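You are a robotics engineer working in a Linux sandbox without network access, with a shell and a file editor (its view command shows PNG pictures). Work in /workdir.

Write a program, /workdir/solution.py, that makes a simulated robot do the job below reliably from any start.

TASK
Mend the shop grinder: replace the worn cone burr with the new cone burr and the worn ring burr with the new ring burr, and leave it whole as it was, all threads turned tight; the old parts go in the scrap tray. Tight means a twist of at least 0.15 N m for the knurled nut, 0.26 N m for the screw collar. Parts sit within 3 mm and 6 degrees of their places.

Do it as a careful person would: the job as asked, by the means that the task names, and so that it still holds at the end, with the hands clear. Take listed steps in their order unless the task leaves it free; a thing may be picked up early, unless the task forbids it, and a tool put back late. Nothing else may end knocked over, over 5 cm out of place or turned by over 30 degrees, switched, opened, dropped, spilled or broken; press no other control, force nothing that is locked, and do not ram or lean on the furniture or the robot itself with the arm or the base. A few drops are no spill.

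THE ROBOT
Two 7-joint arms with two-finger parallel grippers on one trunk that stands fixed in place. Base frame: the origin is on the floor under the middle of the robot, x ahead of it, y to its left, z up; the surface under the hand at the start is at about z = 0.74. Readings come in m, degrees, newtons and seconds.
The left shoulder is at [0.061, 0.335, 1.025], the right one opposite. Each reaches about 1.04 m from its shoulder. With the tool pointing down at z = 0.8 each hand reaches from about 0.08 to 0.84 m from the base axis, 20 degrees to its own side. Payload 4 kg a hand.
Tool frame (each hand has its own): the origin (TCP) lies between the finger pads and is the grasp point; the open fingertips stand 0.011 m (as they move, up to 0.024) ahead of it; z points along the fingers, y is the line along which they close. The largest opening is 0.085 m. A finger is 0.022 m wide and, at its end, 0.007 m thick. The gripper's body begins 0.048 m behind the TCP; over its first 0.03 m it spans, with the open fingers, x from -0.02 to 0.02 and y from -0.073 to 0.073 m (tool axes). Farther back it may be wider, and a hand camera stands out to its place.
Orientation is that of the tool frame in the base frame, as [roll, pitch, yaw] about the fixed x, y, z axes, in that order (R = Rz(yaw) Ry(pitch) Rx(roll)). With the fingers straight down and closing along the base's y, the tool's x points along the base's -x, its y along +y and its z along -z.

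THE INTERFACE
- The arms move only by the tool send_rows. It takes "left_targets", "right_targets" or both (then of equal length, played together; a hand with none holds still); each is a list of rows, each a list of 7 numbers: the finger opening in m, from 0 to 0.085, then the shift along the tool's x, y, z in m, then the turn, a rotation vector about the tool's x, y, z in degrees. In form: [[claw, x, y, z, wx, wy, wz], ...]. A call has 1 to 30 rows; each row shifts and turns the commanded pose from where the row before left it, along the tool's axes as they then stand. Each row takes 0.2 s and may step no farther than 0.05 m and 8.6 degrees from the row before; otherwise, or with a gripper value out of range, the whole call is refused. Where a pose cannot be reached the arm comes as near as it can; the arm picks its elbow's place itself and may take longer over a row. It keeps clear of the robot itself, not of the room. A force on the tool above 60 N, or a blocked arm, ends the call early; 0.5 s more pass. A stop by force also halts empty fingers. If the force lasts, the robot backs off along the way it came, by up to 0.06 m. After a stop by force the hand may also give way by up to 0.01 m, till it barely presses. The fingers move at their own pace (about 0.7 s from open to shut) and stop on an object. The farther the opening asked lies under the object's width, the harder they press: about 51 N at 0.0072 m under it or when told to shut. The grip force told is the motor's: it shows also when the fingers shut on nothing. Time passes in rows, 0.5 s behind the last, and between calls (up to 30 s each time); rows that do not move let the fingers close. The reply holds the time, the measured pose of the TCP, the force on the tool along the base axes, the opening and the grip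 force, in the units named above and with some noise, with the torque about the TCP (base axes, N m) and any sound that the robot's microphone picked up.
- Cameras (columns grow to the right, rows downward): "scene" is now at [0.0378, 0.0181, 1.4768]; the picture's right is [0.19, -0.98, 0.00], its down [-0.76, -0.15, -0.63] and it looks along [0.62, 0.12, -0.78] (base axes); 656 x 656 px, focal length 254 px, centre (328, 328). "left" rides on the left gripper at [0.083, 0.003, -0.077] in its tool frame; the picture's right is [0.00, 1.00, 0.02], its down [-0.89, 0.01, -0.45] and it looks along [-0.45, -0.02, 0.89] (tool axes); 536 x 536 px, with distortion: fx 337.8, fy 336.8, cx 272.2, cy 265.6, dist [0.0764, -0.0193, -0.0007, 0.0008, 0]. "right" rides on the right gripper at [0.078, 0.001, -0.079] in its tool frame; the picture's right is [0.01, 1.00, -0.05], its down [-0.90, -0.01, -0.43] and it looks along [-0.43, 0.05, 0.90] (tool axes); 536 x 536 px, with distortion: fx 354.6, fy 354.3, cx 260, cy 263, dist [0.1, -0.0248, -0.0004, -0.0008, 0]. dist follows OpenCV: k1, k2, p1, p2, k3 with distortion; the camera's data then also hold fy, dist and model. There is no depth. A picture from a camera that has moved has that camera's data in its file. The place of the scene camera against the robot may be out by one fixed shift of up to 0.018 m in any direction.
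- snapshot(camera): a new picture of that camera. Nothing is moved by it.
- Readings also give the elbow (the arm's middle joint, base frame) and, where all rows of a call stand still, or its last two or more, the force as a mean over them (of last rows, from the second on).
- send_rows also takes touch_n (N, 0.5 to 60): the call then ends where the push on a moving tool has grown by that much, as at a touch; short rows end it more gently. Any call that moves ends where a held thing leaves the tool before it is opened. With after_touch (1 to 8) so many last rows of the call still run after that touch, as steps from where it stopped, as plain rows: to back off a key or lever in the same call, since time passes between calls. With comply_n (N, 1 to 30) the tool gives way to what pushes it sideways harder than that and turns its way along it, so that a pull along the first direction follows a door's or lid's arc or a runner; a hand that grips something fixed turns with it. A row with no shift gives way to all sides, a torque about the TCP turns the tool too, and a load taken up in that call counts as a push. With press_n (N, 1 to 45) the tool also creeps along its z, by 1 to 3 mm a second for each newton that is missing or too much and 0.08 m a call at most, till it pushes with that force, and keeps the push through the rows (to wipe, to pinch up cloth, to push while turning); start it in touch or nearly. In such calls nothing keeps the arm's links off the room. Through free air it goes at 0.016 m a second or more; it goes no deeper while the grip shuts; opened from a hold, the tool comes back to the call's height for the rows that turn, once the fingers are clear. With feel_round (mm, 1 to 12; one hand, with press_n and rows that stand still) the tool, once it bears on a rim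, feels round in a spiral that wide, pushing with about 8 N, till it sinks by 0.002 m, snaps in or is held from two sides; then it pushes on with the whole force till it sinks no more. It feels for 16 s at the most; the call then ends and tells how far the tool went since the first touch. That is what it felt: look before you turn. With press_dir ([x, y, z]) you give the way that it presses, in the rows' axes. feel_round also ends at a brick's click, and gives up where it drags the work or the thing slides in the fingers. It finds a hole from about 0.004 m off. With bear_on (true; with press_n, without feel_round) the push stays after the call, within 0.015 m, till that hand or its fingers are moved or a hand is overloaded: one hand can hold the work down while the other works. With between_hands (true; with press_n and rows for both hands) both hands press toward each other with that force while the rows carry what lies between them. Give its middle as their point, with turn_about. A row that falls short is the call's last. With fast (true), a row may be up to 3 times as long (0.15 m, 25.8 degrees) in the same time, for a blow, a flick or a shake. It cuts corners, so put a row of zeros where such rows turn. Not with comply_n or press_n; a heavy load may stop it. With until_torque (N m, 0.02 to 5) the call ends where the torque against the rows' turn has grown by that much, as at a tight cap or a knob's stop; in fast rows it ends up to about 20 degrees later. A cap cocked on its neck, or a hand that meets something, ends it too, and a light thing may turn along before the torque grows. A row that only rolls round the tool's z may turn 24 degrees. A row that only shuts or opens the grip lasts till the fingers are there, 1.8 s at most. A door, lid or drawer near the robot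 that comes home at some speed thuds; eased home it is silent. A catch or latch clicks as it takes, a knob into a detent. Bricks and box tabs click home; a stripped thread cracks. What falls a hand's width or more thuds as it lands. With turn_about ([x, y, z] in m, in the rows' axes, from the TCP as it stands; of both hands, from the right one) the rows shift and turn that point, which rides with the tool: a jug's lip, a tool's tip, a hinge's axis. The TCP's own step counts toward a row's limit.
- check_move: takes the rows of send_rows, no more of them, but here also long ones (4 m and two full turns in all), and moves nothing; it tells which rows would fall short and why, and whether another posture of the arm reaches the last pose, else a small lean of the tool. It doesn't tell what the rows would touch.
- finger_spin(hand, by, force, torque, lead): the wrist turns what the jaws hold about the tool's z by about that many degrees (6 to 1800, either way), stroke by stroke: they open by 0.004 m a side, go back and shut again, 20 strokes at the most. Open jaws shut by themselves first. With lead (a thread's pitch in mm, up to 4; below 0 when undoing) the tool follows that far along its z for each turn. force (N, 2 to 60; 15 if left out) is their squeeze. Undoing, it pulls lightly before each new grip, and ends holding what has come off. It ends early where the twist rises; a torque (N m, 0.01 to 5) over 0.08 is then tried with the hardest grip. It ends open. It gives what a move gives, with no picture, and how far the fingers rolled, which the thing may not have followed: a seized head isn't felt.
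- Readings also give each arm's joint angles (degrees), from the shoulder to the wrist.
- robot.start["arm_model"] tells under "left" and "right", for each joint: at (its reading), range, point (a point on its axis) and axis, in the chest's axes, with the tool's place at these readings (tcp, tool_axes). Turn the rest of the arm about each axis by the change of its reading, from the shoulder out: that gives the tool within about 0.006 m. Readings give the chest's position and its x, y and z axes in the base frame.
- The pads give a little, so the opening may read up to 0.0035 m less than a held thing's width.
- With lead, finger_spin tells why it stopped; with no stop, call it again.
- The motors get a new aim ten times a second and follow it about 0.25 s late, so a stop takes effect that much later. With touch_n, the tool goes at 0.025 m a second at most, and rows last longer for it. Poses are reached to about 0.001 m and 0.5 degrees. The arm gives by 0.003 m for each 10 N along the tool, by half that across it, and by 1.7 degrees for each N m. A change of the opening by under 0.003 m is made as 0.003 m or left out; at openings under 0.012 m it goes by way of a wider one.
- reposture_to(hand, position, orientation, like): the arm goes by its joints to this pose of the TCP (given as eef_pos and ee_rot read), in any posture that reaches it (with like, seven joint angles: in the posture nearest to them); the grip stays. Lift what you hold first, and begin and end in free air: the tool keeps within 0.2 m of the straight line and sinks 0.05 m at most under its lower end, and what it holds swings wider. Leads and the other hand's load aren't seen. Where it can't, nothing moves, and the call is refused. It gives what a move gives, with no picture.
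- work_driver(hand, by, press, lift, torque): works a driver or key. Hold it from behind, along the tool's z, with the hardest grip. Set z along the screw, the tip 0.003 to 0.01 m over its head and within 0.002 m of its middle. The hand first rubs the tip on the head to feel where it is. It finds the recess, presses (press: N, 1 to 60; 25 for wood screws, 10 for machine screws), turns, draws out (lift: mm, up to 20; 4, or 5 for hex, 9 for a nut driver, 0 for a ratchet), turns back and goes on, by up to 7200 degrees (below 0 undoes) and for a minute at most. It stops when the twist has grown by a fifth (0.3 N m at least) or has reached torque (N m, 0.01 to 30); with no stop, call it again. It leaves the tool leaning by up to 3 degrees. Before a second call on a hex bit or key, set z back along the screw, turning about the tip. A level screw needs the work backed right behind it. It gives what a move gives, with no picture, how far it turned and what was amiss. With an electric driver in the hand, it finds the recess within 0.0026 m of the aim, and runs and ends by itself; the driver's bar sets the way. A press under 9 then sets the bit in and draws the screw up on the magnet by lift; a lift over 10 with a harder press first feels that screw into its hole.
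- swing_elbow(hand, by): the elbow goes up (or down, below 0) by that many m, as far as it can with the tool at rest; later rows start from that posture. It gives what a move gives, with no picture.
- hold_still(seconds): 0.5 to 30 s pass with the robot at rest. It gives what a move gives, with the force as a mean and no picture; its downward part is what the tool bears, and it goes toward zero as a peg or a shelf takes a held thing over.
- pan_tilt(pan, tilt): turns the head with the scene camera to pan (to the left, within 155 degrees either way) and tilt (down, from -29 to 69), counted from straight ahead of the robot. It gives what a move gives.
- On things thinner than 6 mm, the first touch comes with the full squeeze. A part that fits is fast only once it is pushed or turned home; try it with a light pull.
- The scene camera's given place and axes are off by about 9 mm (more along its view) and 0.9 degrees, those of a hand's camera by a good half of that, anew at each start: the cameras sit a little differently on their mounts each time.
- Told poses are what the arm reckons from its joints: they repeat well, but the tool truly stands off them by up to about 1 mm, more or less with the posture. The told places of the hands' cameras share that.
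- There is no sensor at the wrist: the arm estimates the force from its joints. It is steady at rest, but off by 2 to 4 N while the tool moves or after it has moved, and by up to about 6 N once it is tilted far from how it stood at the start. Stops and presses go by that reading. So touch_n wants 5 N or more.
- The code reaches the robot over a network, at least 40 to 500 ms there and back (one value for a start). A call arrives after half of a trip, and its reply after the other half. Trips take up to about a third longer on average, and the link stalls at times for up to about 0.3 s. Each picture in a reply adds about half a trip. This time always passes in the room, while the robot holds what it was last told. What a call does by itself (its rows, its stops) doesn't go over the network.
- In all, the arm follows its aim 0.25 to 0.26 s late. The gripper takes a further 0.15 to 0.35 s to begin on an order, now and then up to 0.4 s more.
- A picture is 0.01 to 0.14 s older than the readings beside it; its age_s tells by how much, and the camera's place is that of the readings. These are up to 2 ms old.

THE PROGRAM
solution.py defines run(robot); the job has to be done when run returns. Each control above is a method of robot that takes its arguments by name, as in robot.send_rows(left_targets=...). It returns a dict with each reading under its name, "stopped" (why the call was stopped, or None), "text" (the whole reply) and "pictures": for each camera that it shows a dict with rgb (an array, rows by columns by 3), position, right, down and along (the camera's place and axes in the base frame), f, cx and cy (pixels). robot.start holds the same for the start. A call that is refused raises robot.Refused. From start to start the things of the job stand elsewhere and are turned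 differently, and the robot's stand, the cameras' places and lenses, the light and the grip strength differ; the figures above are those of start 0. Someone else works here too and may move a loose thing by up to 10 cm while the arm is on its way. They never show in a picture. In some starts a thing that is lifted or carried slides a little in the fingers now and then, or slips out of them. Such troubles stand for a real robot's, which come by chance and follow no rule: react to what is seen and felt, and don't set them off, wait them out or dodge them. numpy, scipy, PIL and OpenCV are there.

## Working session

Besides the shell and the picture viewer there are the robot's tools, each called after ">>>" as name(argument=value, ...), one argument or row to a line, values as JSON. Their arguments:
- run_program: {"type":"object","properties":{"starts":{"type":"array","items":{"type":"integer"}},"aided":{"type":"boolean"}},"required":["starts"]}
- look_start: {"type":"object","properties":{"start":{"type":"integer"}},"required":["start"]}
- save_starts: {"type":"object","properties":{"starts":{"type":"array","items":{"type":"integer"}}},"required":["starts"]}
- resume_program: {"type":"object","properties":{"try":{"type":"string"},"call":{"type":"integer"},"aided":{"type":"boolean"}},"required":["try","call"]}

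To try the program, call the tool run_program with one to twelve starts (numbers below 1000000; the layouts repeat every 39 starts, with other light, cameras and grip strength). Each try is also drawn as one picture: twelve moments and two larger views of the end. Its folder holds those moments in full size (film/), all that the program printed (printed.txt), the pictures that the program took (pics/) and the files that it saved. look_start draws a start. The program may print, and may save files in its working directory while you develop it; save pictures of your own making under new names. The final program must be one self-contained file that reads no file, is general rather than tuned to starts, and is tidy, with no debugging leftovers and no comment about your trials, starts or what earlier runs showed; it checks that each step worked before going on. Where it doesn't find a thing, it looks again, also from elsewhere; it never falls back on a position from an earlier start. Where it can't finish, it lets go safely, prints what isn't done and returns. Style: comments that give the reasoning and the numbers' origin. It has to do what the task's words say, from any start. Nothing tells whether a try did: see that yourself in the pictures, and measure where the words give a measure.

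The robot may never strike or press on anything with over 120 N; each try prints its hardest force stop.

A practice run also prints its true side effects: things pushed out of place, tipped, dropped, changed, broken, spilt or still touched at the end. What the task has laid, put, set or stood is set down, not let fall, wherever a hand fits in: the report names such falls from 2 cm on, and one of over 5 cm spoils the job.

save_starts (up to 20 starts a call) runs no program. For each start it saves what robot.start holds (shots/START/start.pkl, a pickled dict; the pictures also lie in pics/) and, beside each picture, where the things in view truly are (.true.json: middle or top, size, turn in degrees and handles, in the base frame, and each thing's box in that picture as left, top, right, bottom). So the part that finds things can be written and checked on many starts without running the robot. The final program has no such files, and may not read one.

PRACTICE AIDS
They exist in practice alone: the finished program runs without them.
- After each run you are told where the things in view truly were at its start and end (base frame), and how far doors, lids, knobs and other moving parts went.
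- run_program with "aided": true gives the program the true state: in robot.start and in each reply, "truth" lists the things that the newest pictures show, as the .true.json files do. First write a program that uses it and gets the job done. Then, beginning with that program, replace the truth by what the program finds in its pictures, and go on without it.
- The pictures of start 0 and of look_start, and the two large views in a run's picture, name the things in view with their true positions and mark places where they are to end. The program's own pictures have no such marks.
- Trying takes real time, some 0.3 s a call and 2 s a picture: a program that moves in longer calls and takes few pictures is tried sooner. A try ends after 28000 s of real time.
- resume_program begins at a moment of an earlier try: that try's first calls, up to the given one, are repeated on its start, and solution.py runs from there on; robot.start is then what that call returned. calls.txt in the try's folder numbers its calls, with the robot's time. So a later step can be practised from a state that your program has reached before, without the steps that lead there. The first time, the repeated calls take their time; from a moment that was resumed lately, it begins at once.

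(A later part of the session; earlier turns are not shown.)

```bash
cd /workdir && for r in runs/020*; do echo $r $(grep -h "^turned.*True\|^top\|^seat nut\|^seat collar" $r/log.txt | sed 's/\[.*\] \[.* \([-0-9.]\+\) *\]/\1/' | tr '\n' ';'); done; grep -h "^inspect [a-z ]* 0" runs/020*/log.txt runs/019*/log.txt | grep -v dz | awk '{k=$2$3; sub(/0.*/,"",k); a[k]=a[k]" "substr($NF,2,3)} END{for(k in a) print k,a[k]}'; grep -h "^inspect dz" runs/020*/log.txt | awk '{printf "%.1f ",$3}'; echo; grep -h "^grip" runs/020*/log.txt | awk '{k=$2$3; sub(/-?[0-9].*/,"",k); if(!(k in lo)||$NF<lo[k])lo[k]=$NF; if(!(k in hi)||$NF>hi[k])hi[k]=$NF} END{for(k in lo) print k,lo[k],hi[k]}' | tr '\n' ';'; grep -h "^axis\|^perview" runs/020*/log.txt | cut -c1-70 | paste - -
```

```text
runs/020_start1 top collar 0.547;
runs/020_start14 top collar -1.1397;top nut -1.0908;seat nut 1.4008;turned nut 6.19 of 6.75 depth 6.1 True;top nut -1.0908;seat collar 0.7005;turned collar 4.9 of 5.06 depth 5.4 True;top collar -1.0397;
runs/020_start25 top collar -0.8886;top nut -1.2382;seat nut 0.7528;turned nut 5.34 of 6.0 depth 5.5 True;top nut -1.0382;seat collar 3.1384;seat collar 3.2384;seat collar 3.5384;seat collar -0.1616;turned collar 4.35 of 4.5 depth 4.5 True;top collar -0.8886;
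runs/020_start28 top collar -0.1761;top nut -0.279;
runs/020_start29 top collar 0.3434;top nut 0.1965;seat nut 0.0973;turned nut 4.85 of 5.25 depth 4.8 True;top nut 0.1965;seat collar -0.098;turned collar 4.74 of 5.06 depth 4.6 True;top collar 0.2434;
runs/020_start31 top collar -0.4652;top nut -0.7637;seat nut -2.2993;turned nut 6.11 of 6.75 depth 2.4 True;top nut -0.7637;seat collar 0.0009;turned collar 4.49 of 5.06 depth 4.7 True;top collar -0.4652;
runs/020_start34 top collar -0.4554;top nut -0.3915;seat nut 1.8041;turned nut 6.22 of 6.75 depth 6.5 True;top nut -0.5915;seat collar 0.6615;turned collar 5.38 of 5.63 depth 5.4 True;top collar -0.5554;
runs/020_start38 top collar -0.0349;top nut -0.3923;seat nut 2.2081;turned nut 7.04 of 7.5 depth 6.9 True;top nut -0.2923;seat collar -0.1603;turned collar 4.32 of 4.5 depth 4.5 True;top collar -0.3349;
spacer  .73 .77 .78 .77 .74 .71 .82 .76 .70 .83
hopper  .54 .64 .53 .53 .61 .65 .65
nut  .74 .75 .77 .59 .75 .73 .83 .77 .82 .77
lid  .62 .71 .74 .72 .76 .63 .71
newcone  .83 .75 .86 .74 .10 .33 .26 .24 .74 .37 .33 .23 .72 .67 .10 .67 .63 .64 .66 .64 .85 .70 .65
newring  .78 .82 .76 .75 .73 .64 .06 .62 .72
collar  .63 .68 .73 .58 .60 .67 .74
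0.2 0.2 0.2 0.3 -0.0 1.3 0.5 0.3 0.5 -0.1 -1.1 -0.2 -0.2 0.4 -0.1 -0.1 0.1 0.4 0.6 0.3 -0.7 0.1 0.9 1.4 0.1 1.1 1.1 1.3 0.4 2.5 0.1 1.3 1.0 0.5 0.3 0.5 -0.5 -0.2 1.4 0.6 0.1 1.0 0.6 0.8 0.6 1.0 0.8 1.0 
wornring -0.2 0.1;spacer -0.7 0.4;nut -1.2 0.5;hopper -1.2 0.5;lid -0.5 -0.1;newcone -7.5 0.4;newring -1.1 0.4;worncone -0.5 0.3;collar -0.6 0.4;axis [-0.2357  0.0952 -0.4397] 1.028 [1.   0.91 0.89 0.96]	perview [-0.13 -0.1 ] [-0.02  0.19] [ 0.1  -0.16] [ 0.06 -0.15]
axis [0.0919 0.1788 0.3303] 1.0878 [1.   0.97 0.65 0.84]	perview [ 0.13 -0.01] [-0.05 -0.14] [-0.22 -0.34] [-0.    0.21]
axis [0.158  0.3059 0.1919] 1.0759 [1.   0.91 0.35 0.76]	perview [0.14 0.03] [-0.03 -0.1 ] [-0.19 -0.61] [-0.33 -0.02]
axis [ 0.0339 -0.0004 -0.4291] 1.0275 [0.92 0.93 0.76 0.91]	perview [-0.1 -0.2] [0.04 0.03] [0.25 0.03] [-0.19  0.04]
axis [-0.1089  0.056   0.2711] 1.0243 [1.   0.86 0.91 0.97]	perview [ 0.05 -0.04] [ 0.02 -0.01] [ 0.12 -0.18] [-0.15  0.23]
axis [-0.0946 -0.0172  1.1303] 1.0511 [1.   0.86 0.64 0.37]	perview [-0.03 -0.02] [-0.04  0.15] [ 0.42 -0.3 ] [ 0.14 -0.45]
axis [-0.1803 -0.0908  0.1853] 1.057 [0.4  0.95 0.76 0.94]	perview [0.46 0.3 ] [-0.15 -0.08] [ 0.28 -0.24] [-0.05 -0.05]
axis [-0.1169 -0.1132  0.0513] 1.0427 [0.68 0.99 0.85 0.98]	perview [ 0.35 -0.02] [-0.08 -0.05] [ 0.08 -0.17] [-0.12  0.05]
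```

```bash
cd /workdir && wc -l dev/src/* && cat dev/src/40_arm.py
```

```text
  137 dev/src/10_view.py
   59 dev/src/20_find.py
  116 dev/src/25_round.py
   45 dev/src/27_part.py
  127 dev/src/30_bench.py
  154 dev/src/40_arm.py
  560 dev/src/50_job.py
 1198 total


# From the arm model: the wrist's middle lies 0.31 m behind the TCP and gets 0.735 m from the shoulder.
SHOULDER = np.array([0.061, 0.335, 1.025])
WRIST, REACH = 0.31, 0.72
OPEN = 85 * MM
# The last joint is at its stop when the hand camera points at the shoulder. `swing` is the hand's
# heading counted from there, to the left; it is kept this far inside one turn.
SWING_MIN, SWING_MAX = 30.0, 330.0
# Rows that turn faster than this make the arm throw its elbow out sideways.
TURN_STEP = 8.4


class Arm:
    """One arm. Its rows count from the commanded pose, so that is kept beside the measured one."""

    def __init__(self, robot, side):
        self.robot, self.side = robot, side
        self.mirror = 1 if side == "left" else -1
        self.shoulder = SHOULDER * [1, self.mirror, 1]
        self.mount = np.zeros(6)
        self.claw = OPEN
        self.read(robot.start)
        self.adopt()
        camera = View(robot.start["pictures"][side])
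        self.eye = (camera.place - self.place) @ self.axes
        self.gaze = camera.axes[:, 2] @ self.axes

    def read(self, reply):
        self.place = np.array(reply[self.side + "_eef_pos"], float)
        self.axes = Rotation.from_euler("xyz", reply[self.side + "_ee_rot"], degrees=True).as_matrix()
        self.width = reply[self.side + "_gripper_width"]
        self.force = np.array(reply[self.side + "_contact_force"], float)
        self.torque = np.array(reply[self.side + "_wrist_torque"], float)
        self.rough_swing = 180 - self.mirror * reply[self.side + "_joint angles"][6]
        return reply.get("stopped")

    def adopt(self):
        self.aim, self.aim_axes = self.place, self.axes

    def azimuth(self, place):
        return np.degrees(np.arctan2(place[1] - self.shoulder[1], place[0] - self.shoulder[0]))

    def least_lean(self, place):
        """How far the fingers must point outward for the wrist to stay within reach."""
        out = place - self.shoulder
        far = np.linalg.norm(out)
        sine = np.clip((far ** 2 + WRIST ** 2 - REACH ** 2) / (2 * WRIST * far), -1, 1)
        return max(0.0, np.degrees(np.arcsin(out[2] / far) + np.arcsin(sine)))

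    def posture(self, place, swing, lean=0.0):
        lean = max(lean, self.least_lean(place))
        return turn(UP * self.azimuth(place)) @ turn([0, -lean, 0]) @ turn(UP * swing) @ np.diag([-1.0, 1, -1])

    def attitude(self):
        """Swing and lean of the commanded pose."""
        own = turn(-UP * self.azimuth(self.aim)) @ self.aim_axes @ np.diag([-1.0, 1, -1])
        swing, _, lean = Rotation.from_matrix(own).as_euler("zxy", degrees=True)
        return self.rough_swing + wrap(swing - self.rough_swing), -lean

    def send(self, poses, **options):
        """Go through poses; returns why the robot stopped early, or None."""
        for first in range(0, len(poses), 30):
            begin, rows = self.aim, []
            for place, axes in poses[first:first + 30]:
                # The robot rounds each row; rounding here too keeps the error from adding up.
                shift = np.round((place - self.aim) @ self.aim_axes, 4)
                spin = np.round(Rotation.from_matrix(self.aim_axes.T @ axes).as_rotvec(degrees=True), 2)
                self.aim, self.aim_axes = self.aim + self.aim_axes @ shift, self.aim_axes @ turn(spin)
                rows.append([float(value) for value in (self.claw, *shift, *spin)])
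            reply = self.robot.send_rows(**{self.side + "_targets": rows}, **options)
            stopped = self.read(reply)
            if stopped and "row's line" in stopped:
                line = (self.aim - begin) / np.linalg.norm(self.aim - begin)
                self.aim = begin + line * (line @ (self.place - begin))
            elif stopped or "out of reach" in reply["text"]:
                self.adopt()
            if stopped:
                return stopped
        return None

    def path(self, place, swing=None, lean=0.0, step=40 * MM):
        """Poses on the straight way to a place; swing and lean change evenly along it."""
        swing_now, lean_now = self.attitude()
        swing = swing_now if swing is None else swing
        turned = abs(swing - swing_now + self.azimuth(place) - self.azimuth(self.aim))
        turned += abs(max(lean, self.least_lean(place)) - lean_now)
        count = int(max(np.linalg.norm(place - self.aim) / step, turned / TURN_STEP))
        while True:
            count += 1
            marks = np.linspace([*self.aim, swing_now, lean_now], [*place, swing, lean], count + 1)
            axes = Rotation.from_matrix([self.posture(m[:3], *m[3:]) for m in marks])
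            # Whatever the pose now is off this family of postures fades out on the way.
            rest = (Rotation.from_matrix(self.aim_axes) * axes[0].inv()).as_rotvec()
            axes = Rotation.from_rotvec(np.linspace(rest, 0 * rest, count + 1)) * axes
            if np.degrees((axes[1:] * axes[:-1].inv()).magnitude().max()) <= TURN_STEP:
                return list(zip(marks[1:, :3], axes[1:].as_matrix()))

    def move(self, place, swing=None, lean=0.0, step=40 * MM, **options):
        return self.send(self.path(place, swing, lean, step), **options)

    def shift(self, place, step=20 * MM, **options):
        """Go straight to a place without turning."""
        count = int(np.linalg.norm(place - self.aim) / step) + 1
        return self.send([(mark, self.aim_axes) for mark in np.linspace(self.aim, place, count + 1)[1:]], **options)

    def feel(self, place, step=1.5 * MM):
        """Go straight toward a place; True if something is in the way, which is then pressed lightly.

        The force reading wanders by up to 4 N, so a touch counts only if the tool also stays
        behind when it is sent 2.5 mm (about 8 N) further.
        """
        way = (place - self.aim) / np.linalg.norm(place - self.aim)
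        while way @ (place - self.aim) > 0.2 * MM and self.shift(place, step, touch_n=6):
            before = self.place
            self.shift(self.aim + way * 2.5 * MM)
            if way @ (self.place - before) < 1.4 * MM:
                return True
        return False

    def jaws(self, opening):
        self.claw = float(np.clip(opening, 0, OPEN))
        self.shift(self.aim)

    def place_for(self, point, offset, swing, lean=0.0):
        """Place of the TCP that brings a point of the tool's frame to a point of the room."""
        place = point + UP * offset[2]
        for _ in range(14):
            place = (place + point - self.posture(place, swing, lean) @ offset) / 2
        return place

    def viewpoint(self, target, distance, swing, lean=0.0):
        """Place of the TCP from which the camera looks straight at a target."""
        return self.place_for(target, self.eye + distance * self.gaze, swing, lean)

    def look(self):
        # A picture is up to 0.14 s old, so the arm first rests for a row.
        self.shift(self.aim)
        reply = self.robot.snapshot(camera=self.side)
        return View(reply["pictures"][self.side], self.mount)


def heading(axes):
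    """Bearing that the hand faces, away from its camera."""
    return np.degrees(np.arctan2(-axes[0, 1], axes[1, 1]))


def hand_balls(opening):
    """Balls (x, y, z, radius in the tool's frame) that cover fingers, links, body, camera and wrist."""
    half = opening / 2 / MM
    side = np.array([(x, half + 4, z, 6) for x in (-6, 6) for z in (16, 4)]
                    + [(0, half + 10, -12, 12), (0, 0.6 * half + 30, -30, 18), (0, 53, -60, 20), (55, 30, -160, 18)])
    middle = [(0, 0, -90, 40), (0, 0, -140, 40), (85, 0, -95, 28)] + [(0, 0, z, 48) for z in (-190, -250, -310)]
    return np.vstack([side, side * [1, -1, 1, 1], middle]) * MM
```

```bash
cd /workdir && sed -n 1,400p dev/src/50_job.py
```

```text
TABLE = 0.74                          # about, by the task; the true height is found by touch
SWINGS = np.arange(45.0, 316, 15)
MARGIN = 15 * MM                      # kept to everything while travelling


class Trouble(Exception):
    """A step has not worked out."""


class Mender:
    """Does the job with the left arm, which has the grinder and the tray on its side."""

    def __init__(self, robot):
        self.robot = robot
        self.arm = Arm(robot, "left")
        self.axis = self.back = self.bench = None
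        self.held = self.hold = self.twist = None

    # ---- Finding one's way about ----

    def sight_grinder(self):
        """Rough place of the grinder, from the head."""
        Arm(self.robot, "right").move(np.array([0.35, -0.42, 1.18]), 320)
        pan, tilt = self.robot.start["head pan, tilt"]
        for aside in (0, -20, 20):
            if aside:
                self.arm.move(np.array([0.3, 0.4, 1.2]), 40)
                self.robot.pan_tilt(pan=pan + aside, tilt=tilt)
            view = View(self.robot.snapshot(camera="scene")["pictures"]["scene"])
            xy, score = find_grinder(view, TABLE, 0.65 * bearing(pan + aside), 0.3)
            dev('coarse', xy, score)  #dev
            if score > 0.33:
                return at(xy, TABLE)
        raise Trouble("the grinder is not to be seen")

    def ready_arm(self, grinder):
        """Bring the hand out toward the grinder with the elbow upright, where it is clear of the wall."""
        arm = self.arm
        azimuth = arm.azimuth(grinder) - 12
        place = at(arm.shoulder + 0.48 * bearing(azimuth), TABLE + 0.42)
        arm.move(place, np.clip(arm.attitude()[0], 40, 320))
        arm.move(place, 180)
        orientation = Rotation.from_matrix(arm.aim_axes).as_euler("xyz", degrees=True).tolist()
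        arm.read(self.robot.reposture_to(hand="left", position=place.tolist(), orientation=orientation,
                                         like=[12 - azimuth, 20, 15, 70, 0, 90, 0]))
        arm.adopt()

    def gaze(self, target, distance, swing, lean=0.0):
        """Look at a point from high above everything."""
        self.arm.move(self.arm.viewpoint(target, distance, swing, lean), swing, lean)
        return self.arm.look()

    def calibrate(self, grinder):
        """Measure the lid, and on its round rim how the hand camera truly sits."""
        arm = self.arm
        views = [self.gaze(grinder + UP * 0.25, 0.27, 180, 20)]
        lid = Part("lid", grinder, 1.04)
        lid.foot = lid.likeness(views[0], 0.08)[1].foot
        views += [self.gaze(lid.top, 0.19, swing) for swing in (135, 45, 225, 315)]

        def retrace(views):
            # Until the mount is known, each view shows the rim at a place and size of its own.
            lid.traces = []
            for view in views:
                score, guess = lid.likeness(view, 0.035)
                dev('retrace', score, guess.scale)  #dev
                if score > 0.55:
                    guess.trace([view], 2 * MM)
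                    lid.traces += guess.traces
            if len(lid.traces) < 4:
                raise Trouble("the grinder's lid is not to be seen")

        retrace(views)
        adjust([lid], views, [0, 2 * MM], 0.02, 0.05, arm.mount)
        dev('lid', lid.foot, lid.scale, arm.mount, lid.support())  #dev
        # Pictures taken around one axis hardly tell height from size; a touch on the knob does.
        knob = lid.foot + UP * (lid.height + tips_ahead(0))
        arm.claw = 0.0
        arm.move(knob + UP * 0.035, 225)
        if not arm.feel(knob - UP * 0.03):
            raise Trouble("the lid's knob is not where it was seen")
        lid.foot = lid.foot + UP * (arm.place - knob)[2]
        arm.move(knob + UP * 0.035)
        arm.claw = OPEN
        views += [self.gaze(lid.top + 0.05 * bearing(arm.azimuth(knob) + side), 0.22, 180) for side in (-60, 60)]
        retrace(views)
        adjust([lid], views, [0, 2 * MM, 1.5 * MM], 0.3 * MM, 0.1, arm.mount)
        lid.resize(lid.scale)
        dev('lid', lid.foot, lid.scale, arm.mount, lid.support()); versus(self, lid)  #dev
        return lid, views

    def survey(self):
        """Find the grinder, the tray and the new burrs, and map what else stands about."""
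        grinder = self.sight_grinder()
        self.ready_arm(grinder)
        lid, views = self.calibrate(grinder)
        axis = self.axis = lid.foot - UP * lid.seat
        sides, _ = find_box(views, axis + UP * 8 * MM, 0.05, 0.115)
        back = bearing(min(sides, key=lambda side: abs(wrap(side - self.arm.azimuth(axis)))))
        left = np.cross(UP, back)
        for ahead, aside in [(-0.15, -0.2), (0, -0.33), (0.1, -0.13), (0.1, 0.13), (-0.15, 0.15)]:
            self.arm.move(axis + ahead * back + aside * left + UP * 0.38, 180, 20)
            views.append(self.arm.look())
        dev('back', sides)  #dev
        sides, _ = find_box(views, axis + UP * 8 * MM, 0.05, 0.115)
        self.back = max(sides, key=lambda side: bearing(side) @ back)
        dev('back', self.back)  #dev

        trays = [tray for tray in (find_tray(view, axis + 0.1 * back + 0.1 * left) for view in views) if tray]
        if not trays:
            raise Trouble("the scrap tray is not to be seen")
        old = [lid] + [Part(kind, axis, lid.scale, "worn" * ("burr" in kind)) for kind in list(KINDS)[1:]]
        new = [Part(kind, axis, lid.scale, "new") for kind in KINDS if "burr" in kind]
        for burr in new:
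            burr.foot = axis - 0.1 * left
            burr.foot = self.sightings(burr, views, [0.33, 0.42], 3)[0]
            versus(self, burr)  #dev
        self.bench = Bench(views, axis, bearing(self.back), trays[-1], old + new)
        dump('bench', self.bench.heights, self.bench.bare, axis, self.arm.mount, lid.scale)  #dev
        return old, new

    def sightings(self, part, views, half, agree):
        """Places around the part's last one where `agree` views show its outline, the likeliest first."""
        grid = Grid(part.foot, half, 1.5 * MM)
        score = np.sort([ndimage.maximum_filter(part.match(view, grid), 3) for view in views], 0)[-agree:].mean(0)
        score[np.linalg.norm(grid.xy - self.axis[:2], axis=-1) < 0.07] = 0
        places = []
        for _ in range(4):
            xy, best = grid.best(score)
            dev('sighting', part.name, xy, best)  #dev
            score[np.linalg.norm(grid.xy - xy, axis=-1) < 0.02] = 0
            places.append(at(xy, self.axis[2]))
        return places

    # ---- Moving among the things on the table ----

    def gap(self, place, axes, opening, but=None):
        """Room left around the hand, and what it holds, at a pose."""
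        balls = hand_balls(opening)
        if self.held:
            edge = rim(self.hold, self.held.radius, np.arange(16) * np.pi / 8)
            balls = np.vstack([balls, np.column_stack([edge, np.zeros(16)])])
        balls[:, :3] = place + balls[:, :3] @ axes.T
        return self.bench.gap(balls, but or self.held)

    def best_swing(self, point, offset, opening, swings=SWINGS, lean=0.0, but=None):
        """The swing with most room and least lean; among equals, the one nearest mid-range."""
        def merit(swing):
            place = self.arm.place_for(point, offset, swing, lean)
            room = self.gap(place, self.arm.posture(place, swing, lean), opening, but)
            return min(room, 0.025) - self.arm.least_lean(place) * MM - abs(swing - 180) * 1e-5
        return max(swings, key=merit)

    def free_swings(self, place, opening, lean=0.0, but=None):
        """The widest range of swings that the hand can sweep at a place, a quarter turn at least."""
        gaps = np.array([self.gap(place, self.arm.posture(place, swing, lean), opening, but) for swing in SWINGS])
        enough = min(5 * MM, ndimage.minimum_filter1d(gaps, 7)[3:-3].max())
        runs, _ = ndimage.label(gaps >= enough)
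        return SWINGS[runs == np.argmax(np.bincount(runs)[1:]) + 1][[0, -1]]

    def go(self, place, swing=None, lean=0.0, step=30 * MM):
        """A move through free air."""
        stopped = self.arm.move(place, swing, lean, step)
        self.check_hold()
        if stopped:
            raise Trouble(f"the arm was stopped: {stopped}")

    def travel(self, place, swing, lean=0.0):
        """Go up, over and down to a place; over at the lowest level that clears everything."""
        arm = self.arm
        way = [(arm.aim, arm.aim_axes)] + arm.path(place, swing, lean, 10 * MM)
        level = max(arm.aim[2], place[2])
        opening = max(arm.claw, arm.width)
        while min(self.gap(at(mark, level), axes, opening) for mark, axes in way) < MARGIN:
            level += 10 * MM
            if level > self.axis[2] + TALLEST + 0.12:
                break
        dev('travel', place, swing, lean, 'level', round(level - self.axis[2], 3))  #dev
        if level > arm.aim[2] + MM:
            self.go(at(arm.aim, level), *arm.attitude())
        self.go(at(place, level), swing, lean)
        if level > place[2] + MM:
            self.go(place, swing, lean)

    def lower(self, place, beyond=0.0):
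        """Come down to a place, or a little beyond; True if something bore the hand up."""
        arm = self.arm
        way = (place - arm.aim) / np.linalg.norm(place - arm.aim)
        # The joints stick by up to a millimetre; what they lag is made up for on the last stretch.
        for short in (16 * MM, 8 * MM):
            if way @ (place - arm.aim) > short + MM:
                if arm.feel(place - way * short, 5 * MM):
                    return True
                axes = arm.aim_axes
                arm.adopt()
                arm.send([(place - way * (short - 2 * MM), axes)])
        return arm.feel(place + way * beyond)

    # ---- Taking hold and letting go ----

    def grip(self, part, squeeze=8 * MM):
        """Shut the jaws on a part; True if they find its width."""
        arm = self.arm
        arm.jaws(part.width - squeeze)
        dev('grip', part.name, round((arm.width - part.width) / MM, 1))  #dev
        if abs(arm.width - part.width) > 2 * MM + 0.02 * part.width + 0.1 * MM * max(arm.attitude()[1], 0):
            arm.jaws(part.opening)
            return False
        self.held, self.twist = part, part.yaw - heading(arm.axes)
        # Along the closing line the jaws have centred it; across that it stays as it stood.
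        waist = (part.foot + UP * part.waist - arm.place) @ arm.axes
        waist[1] = part.in_jaws[1]
        self.hold = waist - part.waist * UP @ arm.axes
        return True

    def check_hold(self):
        part = self.held
        if part and self.arm.width < part.width - min(4 * MM, part.width / 2):
            self.held = None
            part.foot = at(self.arm.place + self.arm.axes @ self.hold, self.axis[2])
            raise Trouble(f"the {part.name} slipped out of the fingers")

    def release(self, wider=12 * MM):
        arm, part = self.arm, self.held
        part.foot, part.yaw = arm.place + arm.axes @ self.hold, heading(arm.axes) + self.twist
        self.held = None
        arm.jaws(arm.width + wider)

    def withdraw(self, part):
        """Draw the open fingers back over the part's top."""
        arm = self.arm
        self.go(arm.aim - arm.aim_axes[:, 2] * (part.height - part.waist + 0.03), *arm.attitude(), 10 * MM)

    def inspect(self, part):
        """Look closely from two sides where the part should stand; the views if it is there."""
        arm = self.arm
        above = np.array([0, 0, max(part.height + 0.065, 0.09)])
        lean = arm.least_lean(part.foot + above)
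        place = arm.place_for(part.foot, above, 180, lean)
        low, high = self.free_swings(place, OPEN, lean)
        middle = np.clip(180, low + 45, high - 45)
        arm.claw, views = OPEN, []
        for swing in sorted((middle - 45, middle + 45), key=lambda swing: abs(swing - arm.attitude()[0])):
            self.travel(place, swing, lean)
            views.append(arm.look())
        score = part.snap(views, 15 * MM, 0.75 * MM)
        dev('inspect', part.name, score)  #dev
        if score < 0.45:
            return None
        table = part.foot[2]
        adjust([part], views, [1.5 * MM, MM], 2 * MM, 0.002)
        dev('inspect dz', (part.foot[2] - table) / MM, part.support()); versus(self, part)  #dev
        part.foot = at(part.foot, table)
        if part.kind == "cone burr":
            # Its slot is 10 by 7.5 mm; on the shaft the long sides face the grinder's front and back.
            sides, offsets = find_box(views, part.top, 2.8 * MM, 6.5 * MM)
            spans = offsets[:2] + offsets[2:]
            part.yaw = sides[np.argmin(spans)] - self.back
            dev('slot', spans, sides[np.argmin(spans)], part.yaw)  #dev
            if np.abs(np.sort(spans) / part.scale - [7.5 * MM, 10 * MM]).max() > 1.1 * MM:
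                return None
        return views

    def locate(self, part):
        """Make sure of where a part stands on the table: someone may have moved it."""
        last = part.foot
        if self.inspect(part):
            return
        for half in (0.13, 0.25):
            views = []
            for side in (60, 180, 300):
                target = last + 0.45 * half * bearing(self.back + side)
                self.travel(self.arm.viewpoint(target, 0.33, 180, 20), 180, 20)
                views.append(self.arm.look())
            part.foot = last
            for part.foot in self.sightings(part, views, half, 2):
                if self.inspect(part):
                    return
        raise Trouble(f"the {part.name} is not to be found")

    def pick_up(self, part):
        """Take a part from the table, with the hand upright."""
        arm = self.arm
        for _ in range(5):
            self.locate(part)
            waist = part.foot + UP * part.waist
            swings = SWINGS
            if part.kind in ("lid", "hopper"):
                swings = [swing for swing in SWINGS if abs(wrap(
                    swing + arm.azimuth(waist) - arm.azimuth(self.axis) - part.yaw - 180)) < 135]
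            lean = arm.least_lean(waist + UP * 0.03)
            if lean:
                swings = [180]
            swing = self.best_swing(waist, part.in_jaws, part.opening, swings, lean, part)
            place = arm.place_for(waist, part.in_jaws, swing, lean)
            arm.claw = part.opening
            self.travel(place - arm.posture(place, swing, lean)[:, 2] * (part.height - part.waist + 0.04), swing, lean)
            self.lower(place)
            if arm.place[2] - place[2] > 3 * MM or not self.grip(part):
                self.withdraw(part)
                continue
            self.go(arm.aim + UP * 0.02, swing, lean, 10 * MM)
            inhand(self)  #dev
            if not lean:
                return
            # Out here only a leaning hand gets at it, so it is first brought nearer.
            self.park(lean, [swing])
        raise Trouble(f"the {part.name} could not be picked up")

    def set_down(self, foot, swing, lean=0.0):
        """Stand the held part at a place; False, and still holding it, if something is in the way."""
        arm, part = self.arm, self.held
        place = arm.place_for(foot, self.hold, swing, lean)
        self.travel(place + UP * 0.1, swing, lean)
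        self.go(place + UP * 0.05, swing, lean, 10 * MM)
        borne = self.lower(place, 12 * MM)
        self.check_hold()
        dev('set', part.name, borne, (arm.place - place) / MM)  #dev
        if not borne or arm.place[2] - place[2] > 7 * MM:
            self.go(arm.aim + UP * 0.03, swing, lean)
            return False
        self.release(10 * MM)
        self.withdraw(part)
        versus(self, part)  #dev
        return True

    def park(self, lean=0.0, swings=SWINGS):
        """Stand the held part on a bare place of the table."""
        arm, part = self.arm, self.held
        reach = REACH - 0.03 - part.height / 2 - abs(part.in_jaws[1]) / 2
        for wanted in (12 * MM, 0):
            for spot in self.bench.spots(part, arm.shoulder, reach):
                swing = self.best_swing(spot, self.hold, part.opening, swings, lean)
                place = arm.place_for(spot, self.hold, swing, lean)
                if self.gap(place, arm.posture(place, swing, lean), part.opening) > wanted:
                    if self.set_down(spot, swing, lean):
                        return
        raise Trouble(f"there is no room for the {part.name}")

    def scrap(self):
        """Stand the held burr in the tray, the ring toward one end and the cone toward the other."""
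        arm, bench, part = self.arm, self.bench, self.held
        for swing, distance in [(180, 0.36), (135, 0.42), (90, 0.45)]:
            # The camera looks past the tray, as the held part fills the lower half of its picture.
            target = bench.tray[0] + 0.11 * bearing(arm.azimuth(bench.tray[0]) + swing)
            self.travel(arm.viewpoint(target, distance, swing, 15), swing, 15)
            tray = find_tray(arm.look(), bench.tray[0])
            dev('tray', tray, bench.tray)  #dev
            if tray:
                break
        else:
            raise Trouble("the scrap tray is not to be found")
        middle, along = tray[0], tray[1] * np.sign(tray[1] @ bench.tray[1])
        bench.set_tray((middle, along))
        # The tray is 140 by 100 mm inside, and its floor 3 mm thick.
        spot = at(middle + along * (0.022 if part.kind == "ring burr" else -0.037), self.axis[2] + 3 * MM)
        if not self.set_down(spot, self.best_swing(spot, self.hold, part.width + 10 * MM)):
            raise Trouble(f"the {part.name} does not go into the tray")

    # ---- Work on the grinder ----

    def find_axis(self, nut):
        """Take the grinder's axis from the nut, which sits on the shaft itself."""
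        arm = self.arm
        place = nut.top + UP * 0.045
        low, high = self.free_swings(place, OPEN)
        arm.claw, views = OPEN, []
        for swing in np.linspace(high, low, 4):
            self.travel(place, swing)
            views.append(arm.look())
        face = Round(KINDS["nut"][0][1:], KINDS["nut"][1], nut.foot, nut.scale)
        if face.snap(views, 6 * MM, 0.5 * MM) < 0.3:
            raise Trouble("the nut is not to be seen")
        adjust([face], views, [2 * MM, MM], 2 * MM, 0.02)
        dev('axis', (face.foot - nut.foot) / MM, face.scale, face.support()); perview(face, views)  #dev
        self.axis[:2] = face.foot[:2]

    def feel_top(self, part):
        """Height of the hand when its half-shut fingers rest on a screwed part; it repeats to 0.1 mm."""
        arm = self.arm
        arm.claw = max(part.width - 11 * MM, 12.5 * MM)
        place = self.axis + UP * (part.seat + part.height + tips_ahead(arm.claw))
        self.travel(place + UP * 0.025, np.mean(self.stroke))
        if not self.lower(place, 6 * MM):
            raise Trouble(f"the {part.name} is not on the grinder")
        height = arm.place[2]
        dev('top', part.name, (height - place[2]) / MM)  #dev
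        self.go(place + UP * 0.025)
        return height

    def unscrew(self, part):
        """Turn the held part off its thread, stroke by stroke, until it follows a light pull."""
        arm, place, foot = self.arm, self.arm.aim, part.foot
        low, high = self.stroke
        lead = THREADS[part.kind][0] * MM * (high - low) / 360
        for part.thread in np.arange(lead, 2.2 * THREAD_LENGTH, lead):
            rise = UP * min(part.thread, 1.3 * THREAD_LENGTH)
            arm.move(place + rise, high)
```

```bash
cd /workdir && sed -n 400,560p dev/src/50_job.py
```

```text
            arm.move(place + rise, high)
            before = arm.place
            arm.shift(place + rise + UP * 5 * MM, 2.5 * MM)
            dev('pull', (arm.place - before)[2] / MM)  #dev
            if (arm.place - before)[2] > 2 * MM:
                return
            arm.shift(place + rise)
            self.release()
            arm.move(place + rise, low)
            part.foot = foot + rise
            if not self.grip(part):
                break
        raise Trouble(f"the {part.name} does not come off its thread")

    def take_off(self, part):
        """Lift a part off the grinder."""
        arm = self.arm
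        part.foot = self.axis + UP * part.seat
        waist = part.foot + UP * part.waist
        swing = self.best_swing(waist, part.in_jaws, part.opening, but=part)
        place = arm.place_for(waist, part.in_jaws, swing)
        if part.kind in THREADS:
            part.home, swing = self.feel_top(part), self.stroke[0]
        arm.claw = part.opening
        self.travel(place + UP * (max(part.height, part.entry) - part.waist + 0.03), swing)
        self.lower(place)
        # Fingers that are a little too deep shut on the wider part below.
        for higher in (0, 1.5 * MM, 3 * MM):
            if higher:
                arm.shift(place + UP * higher)
            if self.grip(part):
                break
        else:
            raise Trouble(f"the {part.name} could not be gripped")
        if part.kind in THREADS:
            self.unscrew(part)
        arm.feel(arm.aim + UP * 6 * MM)
        self.go(arm.aim + UP * (part.entry + 0.015), step=5 * MM)
        inhand(self)  #dev

    def seat(self, part):
        """Lower the held part into its place, feeling about if it lands on an edge."""
        arm = self.arm
        foot = self.axis + UP * (part.seat + THREAD_LENGTH * (part.kind in THREADS))
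        swing = self.stroke[1] if part.kind in THREADS else 180
        if part.kind in ("lid", "hopper", "cone burr"):
            # These go back turned as they were; the cone's slot fits both ways round.
            for _ in range(3):
                swing = -self.twist - arm.azimuth(arm.place_for(foot, self.hold, swing))
                swing = np.clip(180 + wrap(swing - 180, 180 if part.kind == "cone burr" else 360), SWING_MIN, SWING_MAX)
        place = arm.place_for(foot, self.hold, swing)
        entry = UP * (self.axis[2] + part.seat + part.entry - foot[2])
        self.travel(at(place, max(place[2] + entry[2], self.axis[2] + 0.175 + self.hold[2]) + 0.02), swing)
        inhand(self)  #dev
        around = np.arange(6) * np.pi / 3
        for aside in [np.zeros(3), *rim(0, 1.1 * MM, around), *rim(0, 2.2 * MM, around + 0.5)]:
            for short in (10 * MM, 6 * MM, 3 * MM):
                self.go(place + aside + entry + UP * short, swing, step=5 * MM)
                arm.adopt()
            self.go(place + aside + entry + UP * 2 * MM, swing)
            arm.feel(place + aside - UP * 6 * MM)
            dev('seat', part.name, aside / MM, (arm.place - place) / MM)  #dev
            if arm.place[2] - place[2] < 2.7 * MM:
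                return
        raise Trouble(f"the {part.name} does not go into its place")

    def turn_in(self, place, swing):
        """One stroke down a thread; True if it ends at the stop.

        The torque reading jumps by up to 0.3 N m on its own, so a stop counts only if the next try
        gets no further.
        """
        arm = self.arm
        reached = np.inf
        while arm.move(place, swing, until_torque=0.28):
            if arm.attitude()[0] > reached - 8:
                return True
            reached = arm.attitude()[0]
        return False

    def tighten(self, part, place):
        """Twist a part tight; True if the wrist felt it. Weak or slippery pads may need the smaller margin."""
        arm = self.arm
        pitch, tight = THREADS[part.kind]
        for margin in (0.2, 0.1):
            arm.move(place, np.mean(self.stroke) + 40)
            stopped = arm.read(self.robot.finger_spin(hand="left", by=80, force=40, torque=tight + margin, lead=pitch))
            arm.adopt()
            arm.jaws(part.opening)
            if "torque asked" in (stopped or ""):
                return True
        return False

    def screw_down(self, part):
        """Run the held part down its thread and tighten it."""
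        arm = self.arm
        low, high = self.stroke
        lead = THREADS[part.kind][0] * MM / 360
        # The hand keeps 1 mm (3 N) ahead of the part, so that the thread catches.
        begin, run = at(self.axis, arm.place[2] - MM), 0.0
        depth = (arm.place + arm.axes @ self.hold - self.axis)[2] - part.seat
        for _ in range(int(3 * THREAD_LENGTH / (lead * (high - low)))):
            place = begin - UP * min(run + lead * (high - low), depth - MM)
            at_stop = self.turn_in(place, low)
            run += lead * (high - arm.attitude()[0])
            self.release()
            dev('turned', part.name, round(run / MM, 2), 'of', round(part.thread / MM, 2), 'depth', round(depth / MM, 1), at_stop)  #dev
            if (at_stop or run > part.thread + 1.5 * MM) and self.tighten(part, place):
                self.withdraw(part)
                if self.feel_top(part) < part.home + 0.4 * MM:
                    return
                arm.jaws(part.opening)
                self.lower(place)
            arm.move(place, high)
            if not self.grip(part):
                break
        raise Trouble(f"the {part.name} does not get tight")

    def put_on(self, part):
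        self.pick_up(part)
        self.seat(part)
        if part.kind in THREADS:
            self.screw_down(part)
        else:
            self.release()
        part.foot = self.axis + UP * part.seat
        self.withdraw(part)
        versus(self, part)  #dev

    def mend(self):
        old, new = self.survey()
        lid, nut = old[0], old[4]
        knob = lid.foot[2]
        for part in old:
            if part.kind == "collar":
                self.find_axis(nut)
                self.stroke = self.free_swings(nut.top + UP * 0.035, OPEN)
                dev('stroke', self.stroke)  #dev
            self.take_off(part)
            self.scrap() if "worn" in part.name else self.park()
            if part is lid:
                # The lid's way from its seat down to the table is the best measure of the grinder's size.
                self.axis[2] = lid.foot[2]
                scale = (knob - lid.foot[2]) / lid.seat * lid.scale
                dev('scale', lid.scale, scale, self.axis)  #dev
                for each in old + new:
                    each.resize(scale)
                for each in new:
                    each.foot = at(each.foot, self.axis[2])
        fresh = {part.kind: part for part in new}
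        for part in reversed(old):
            self.put_on(fresh.get(part.kind, part))
        self.travel(at(self.axis - 0.15 * bearing(self.back), self.axis[2] + 0.4), 180)


def run(robot):
    mender = Mender(robot)
    try:
        mender.mend()
    except Trouble as trouble:
        print(f"The grinder is not mended: {trouble}.")
```

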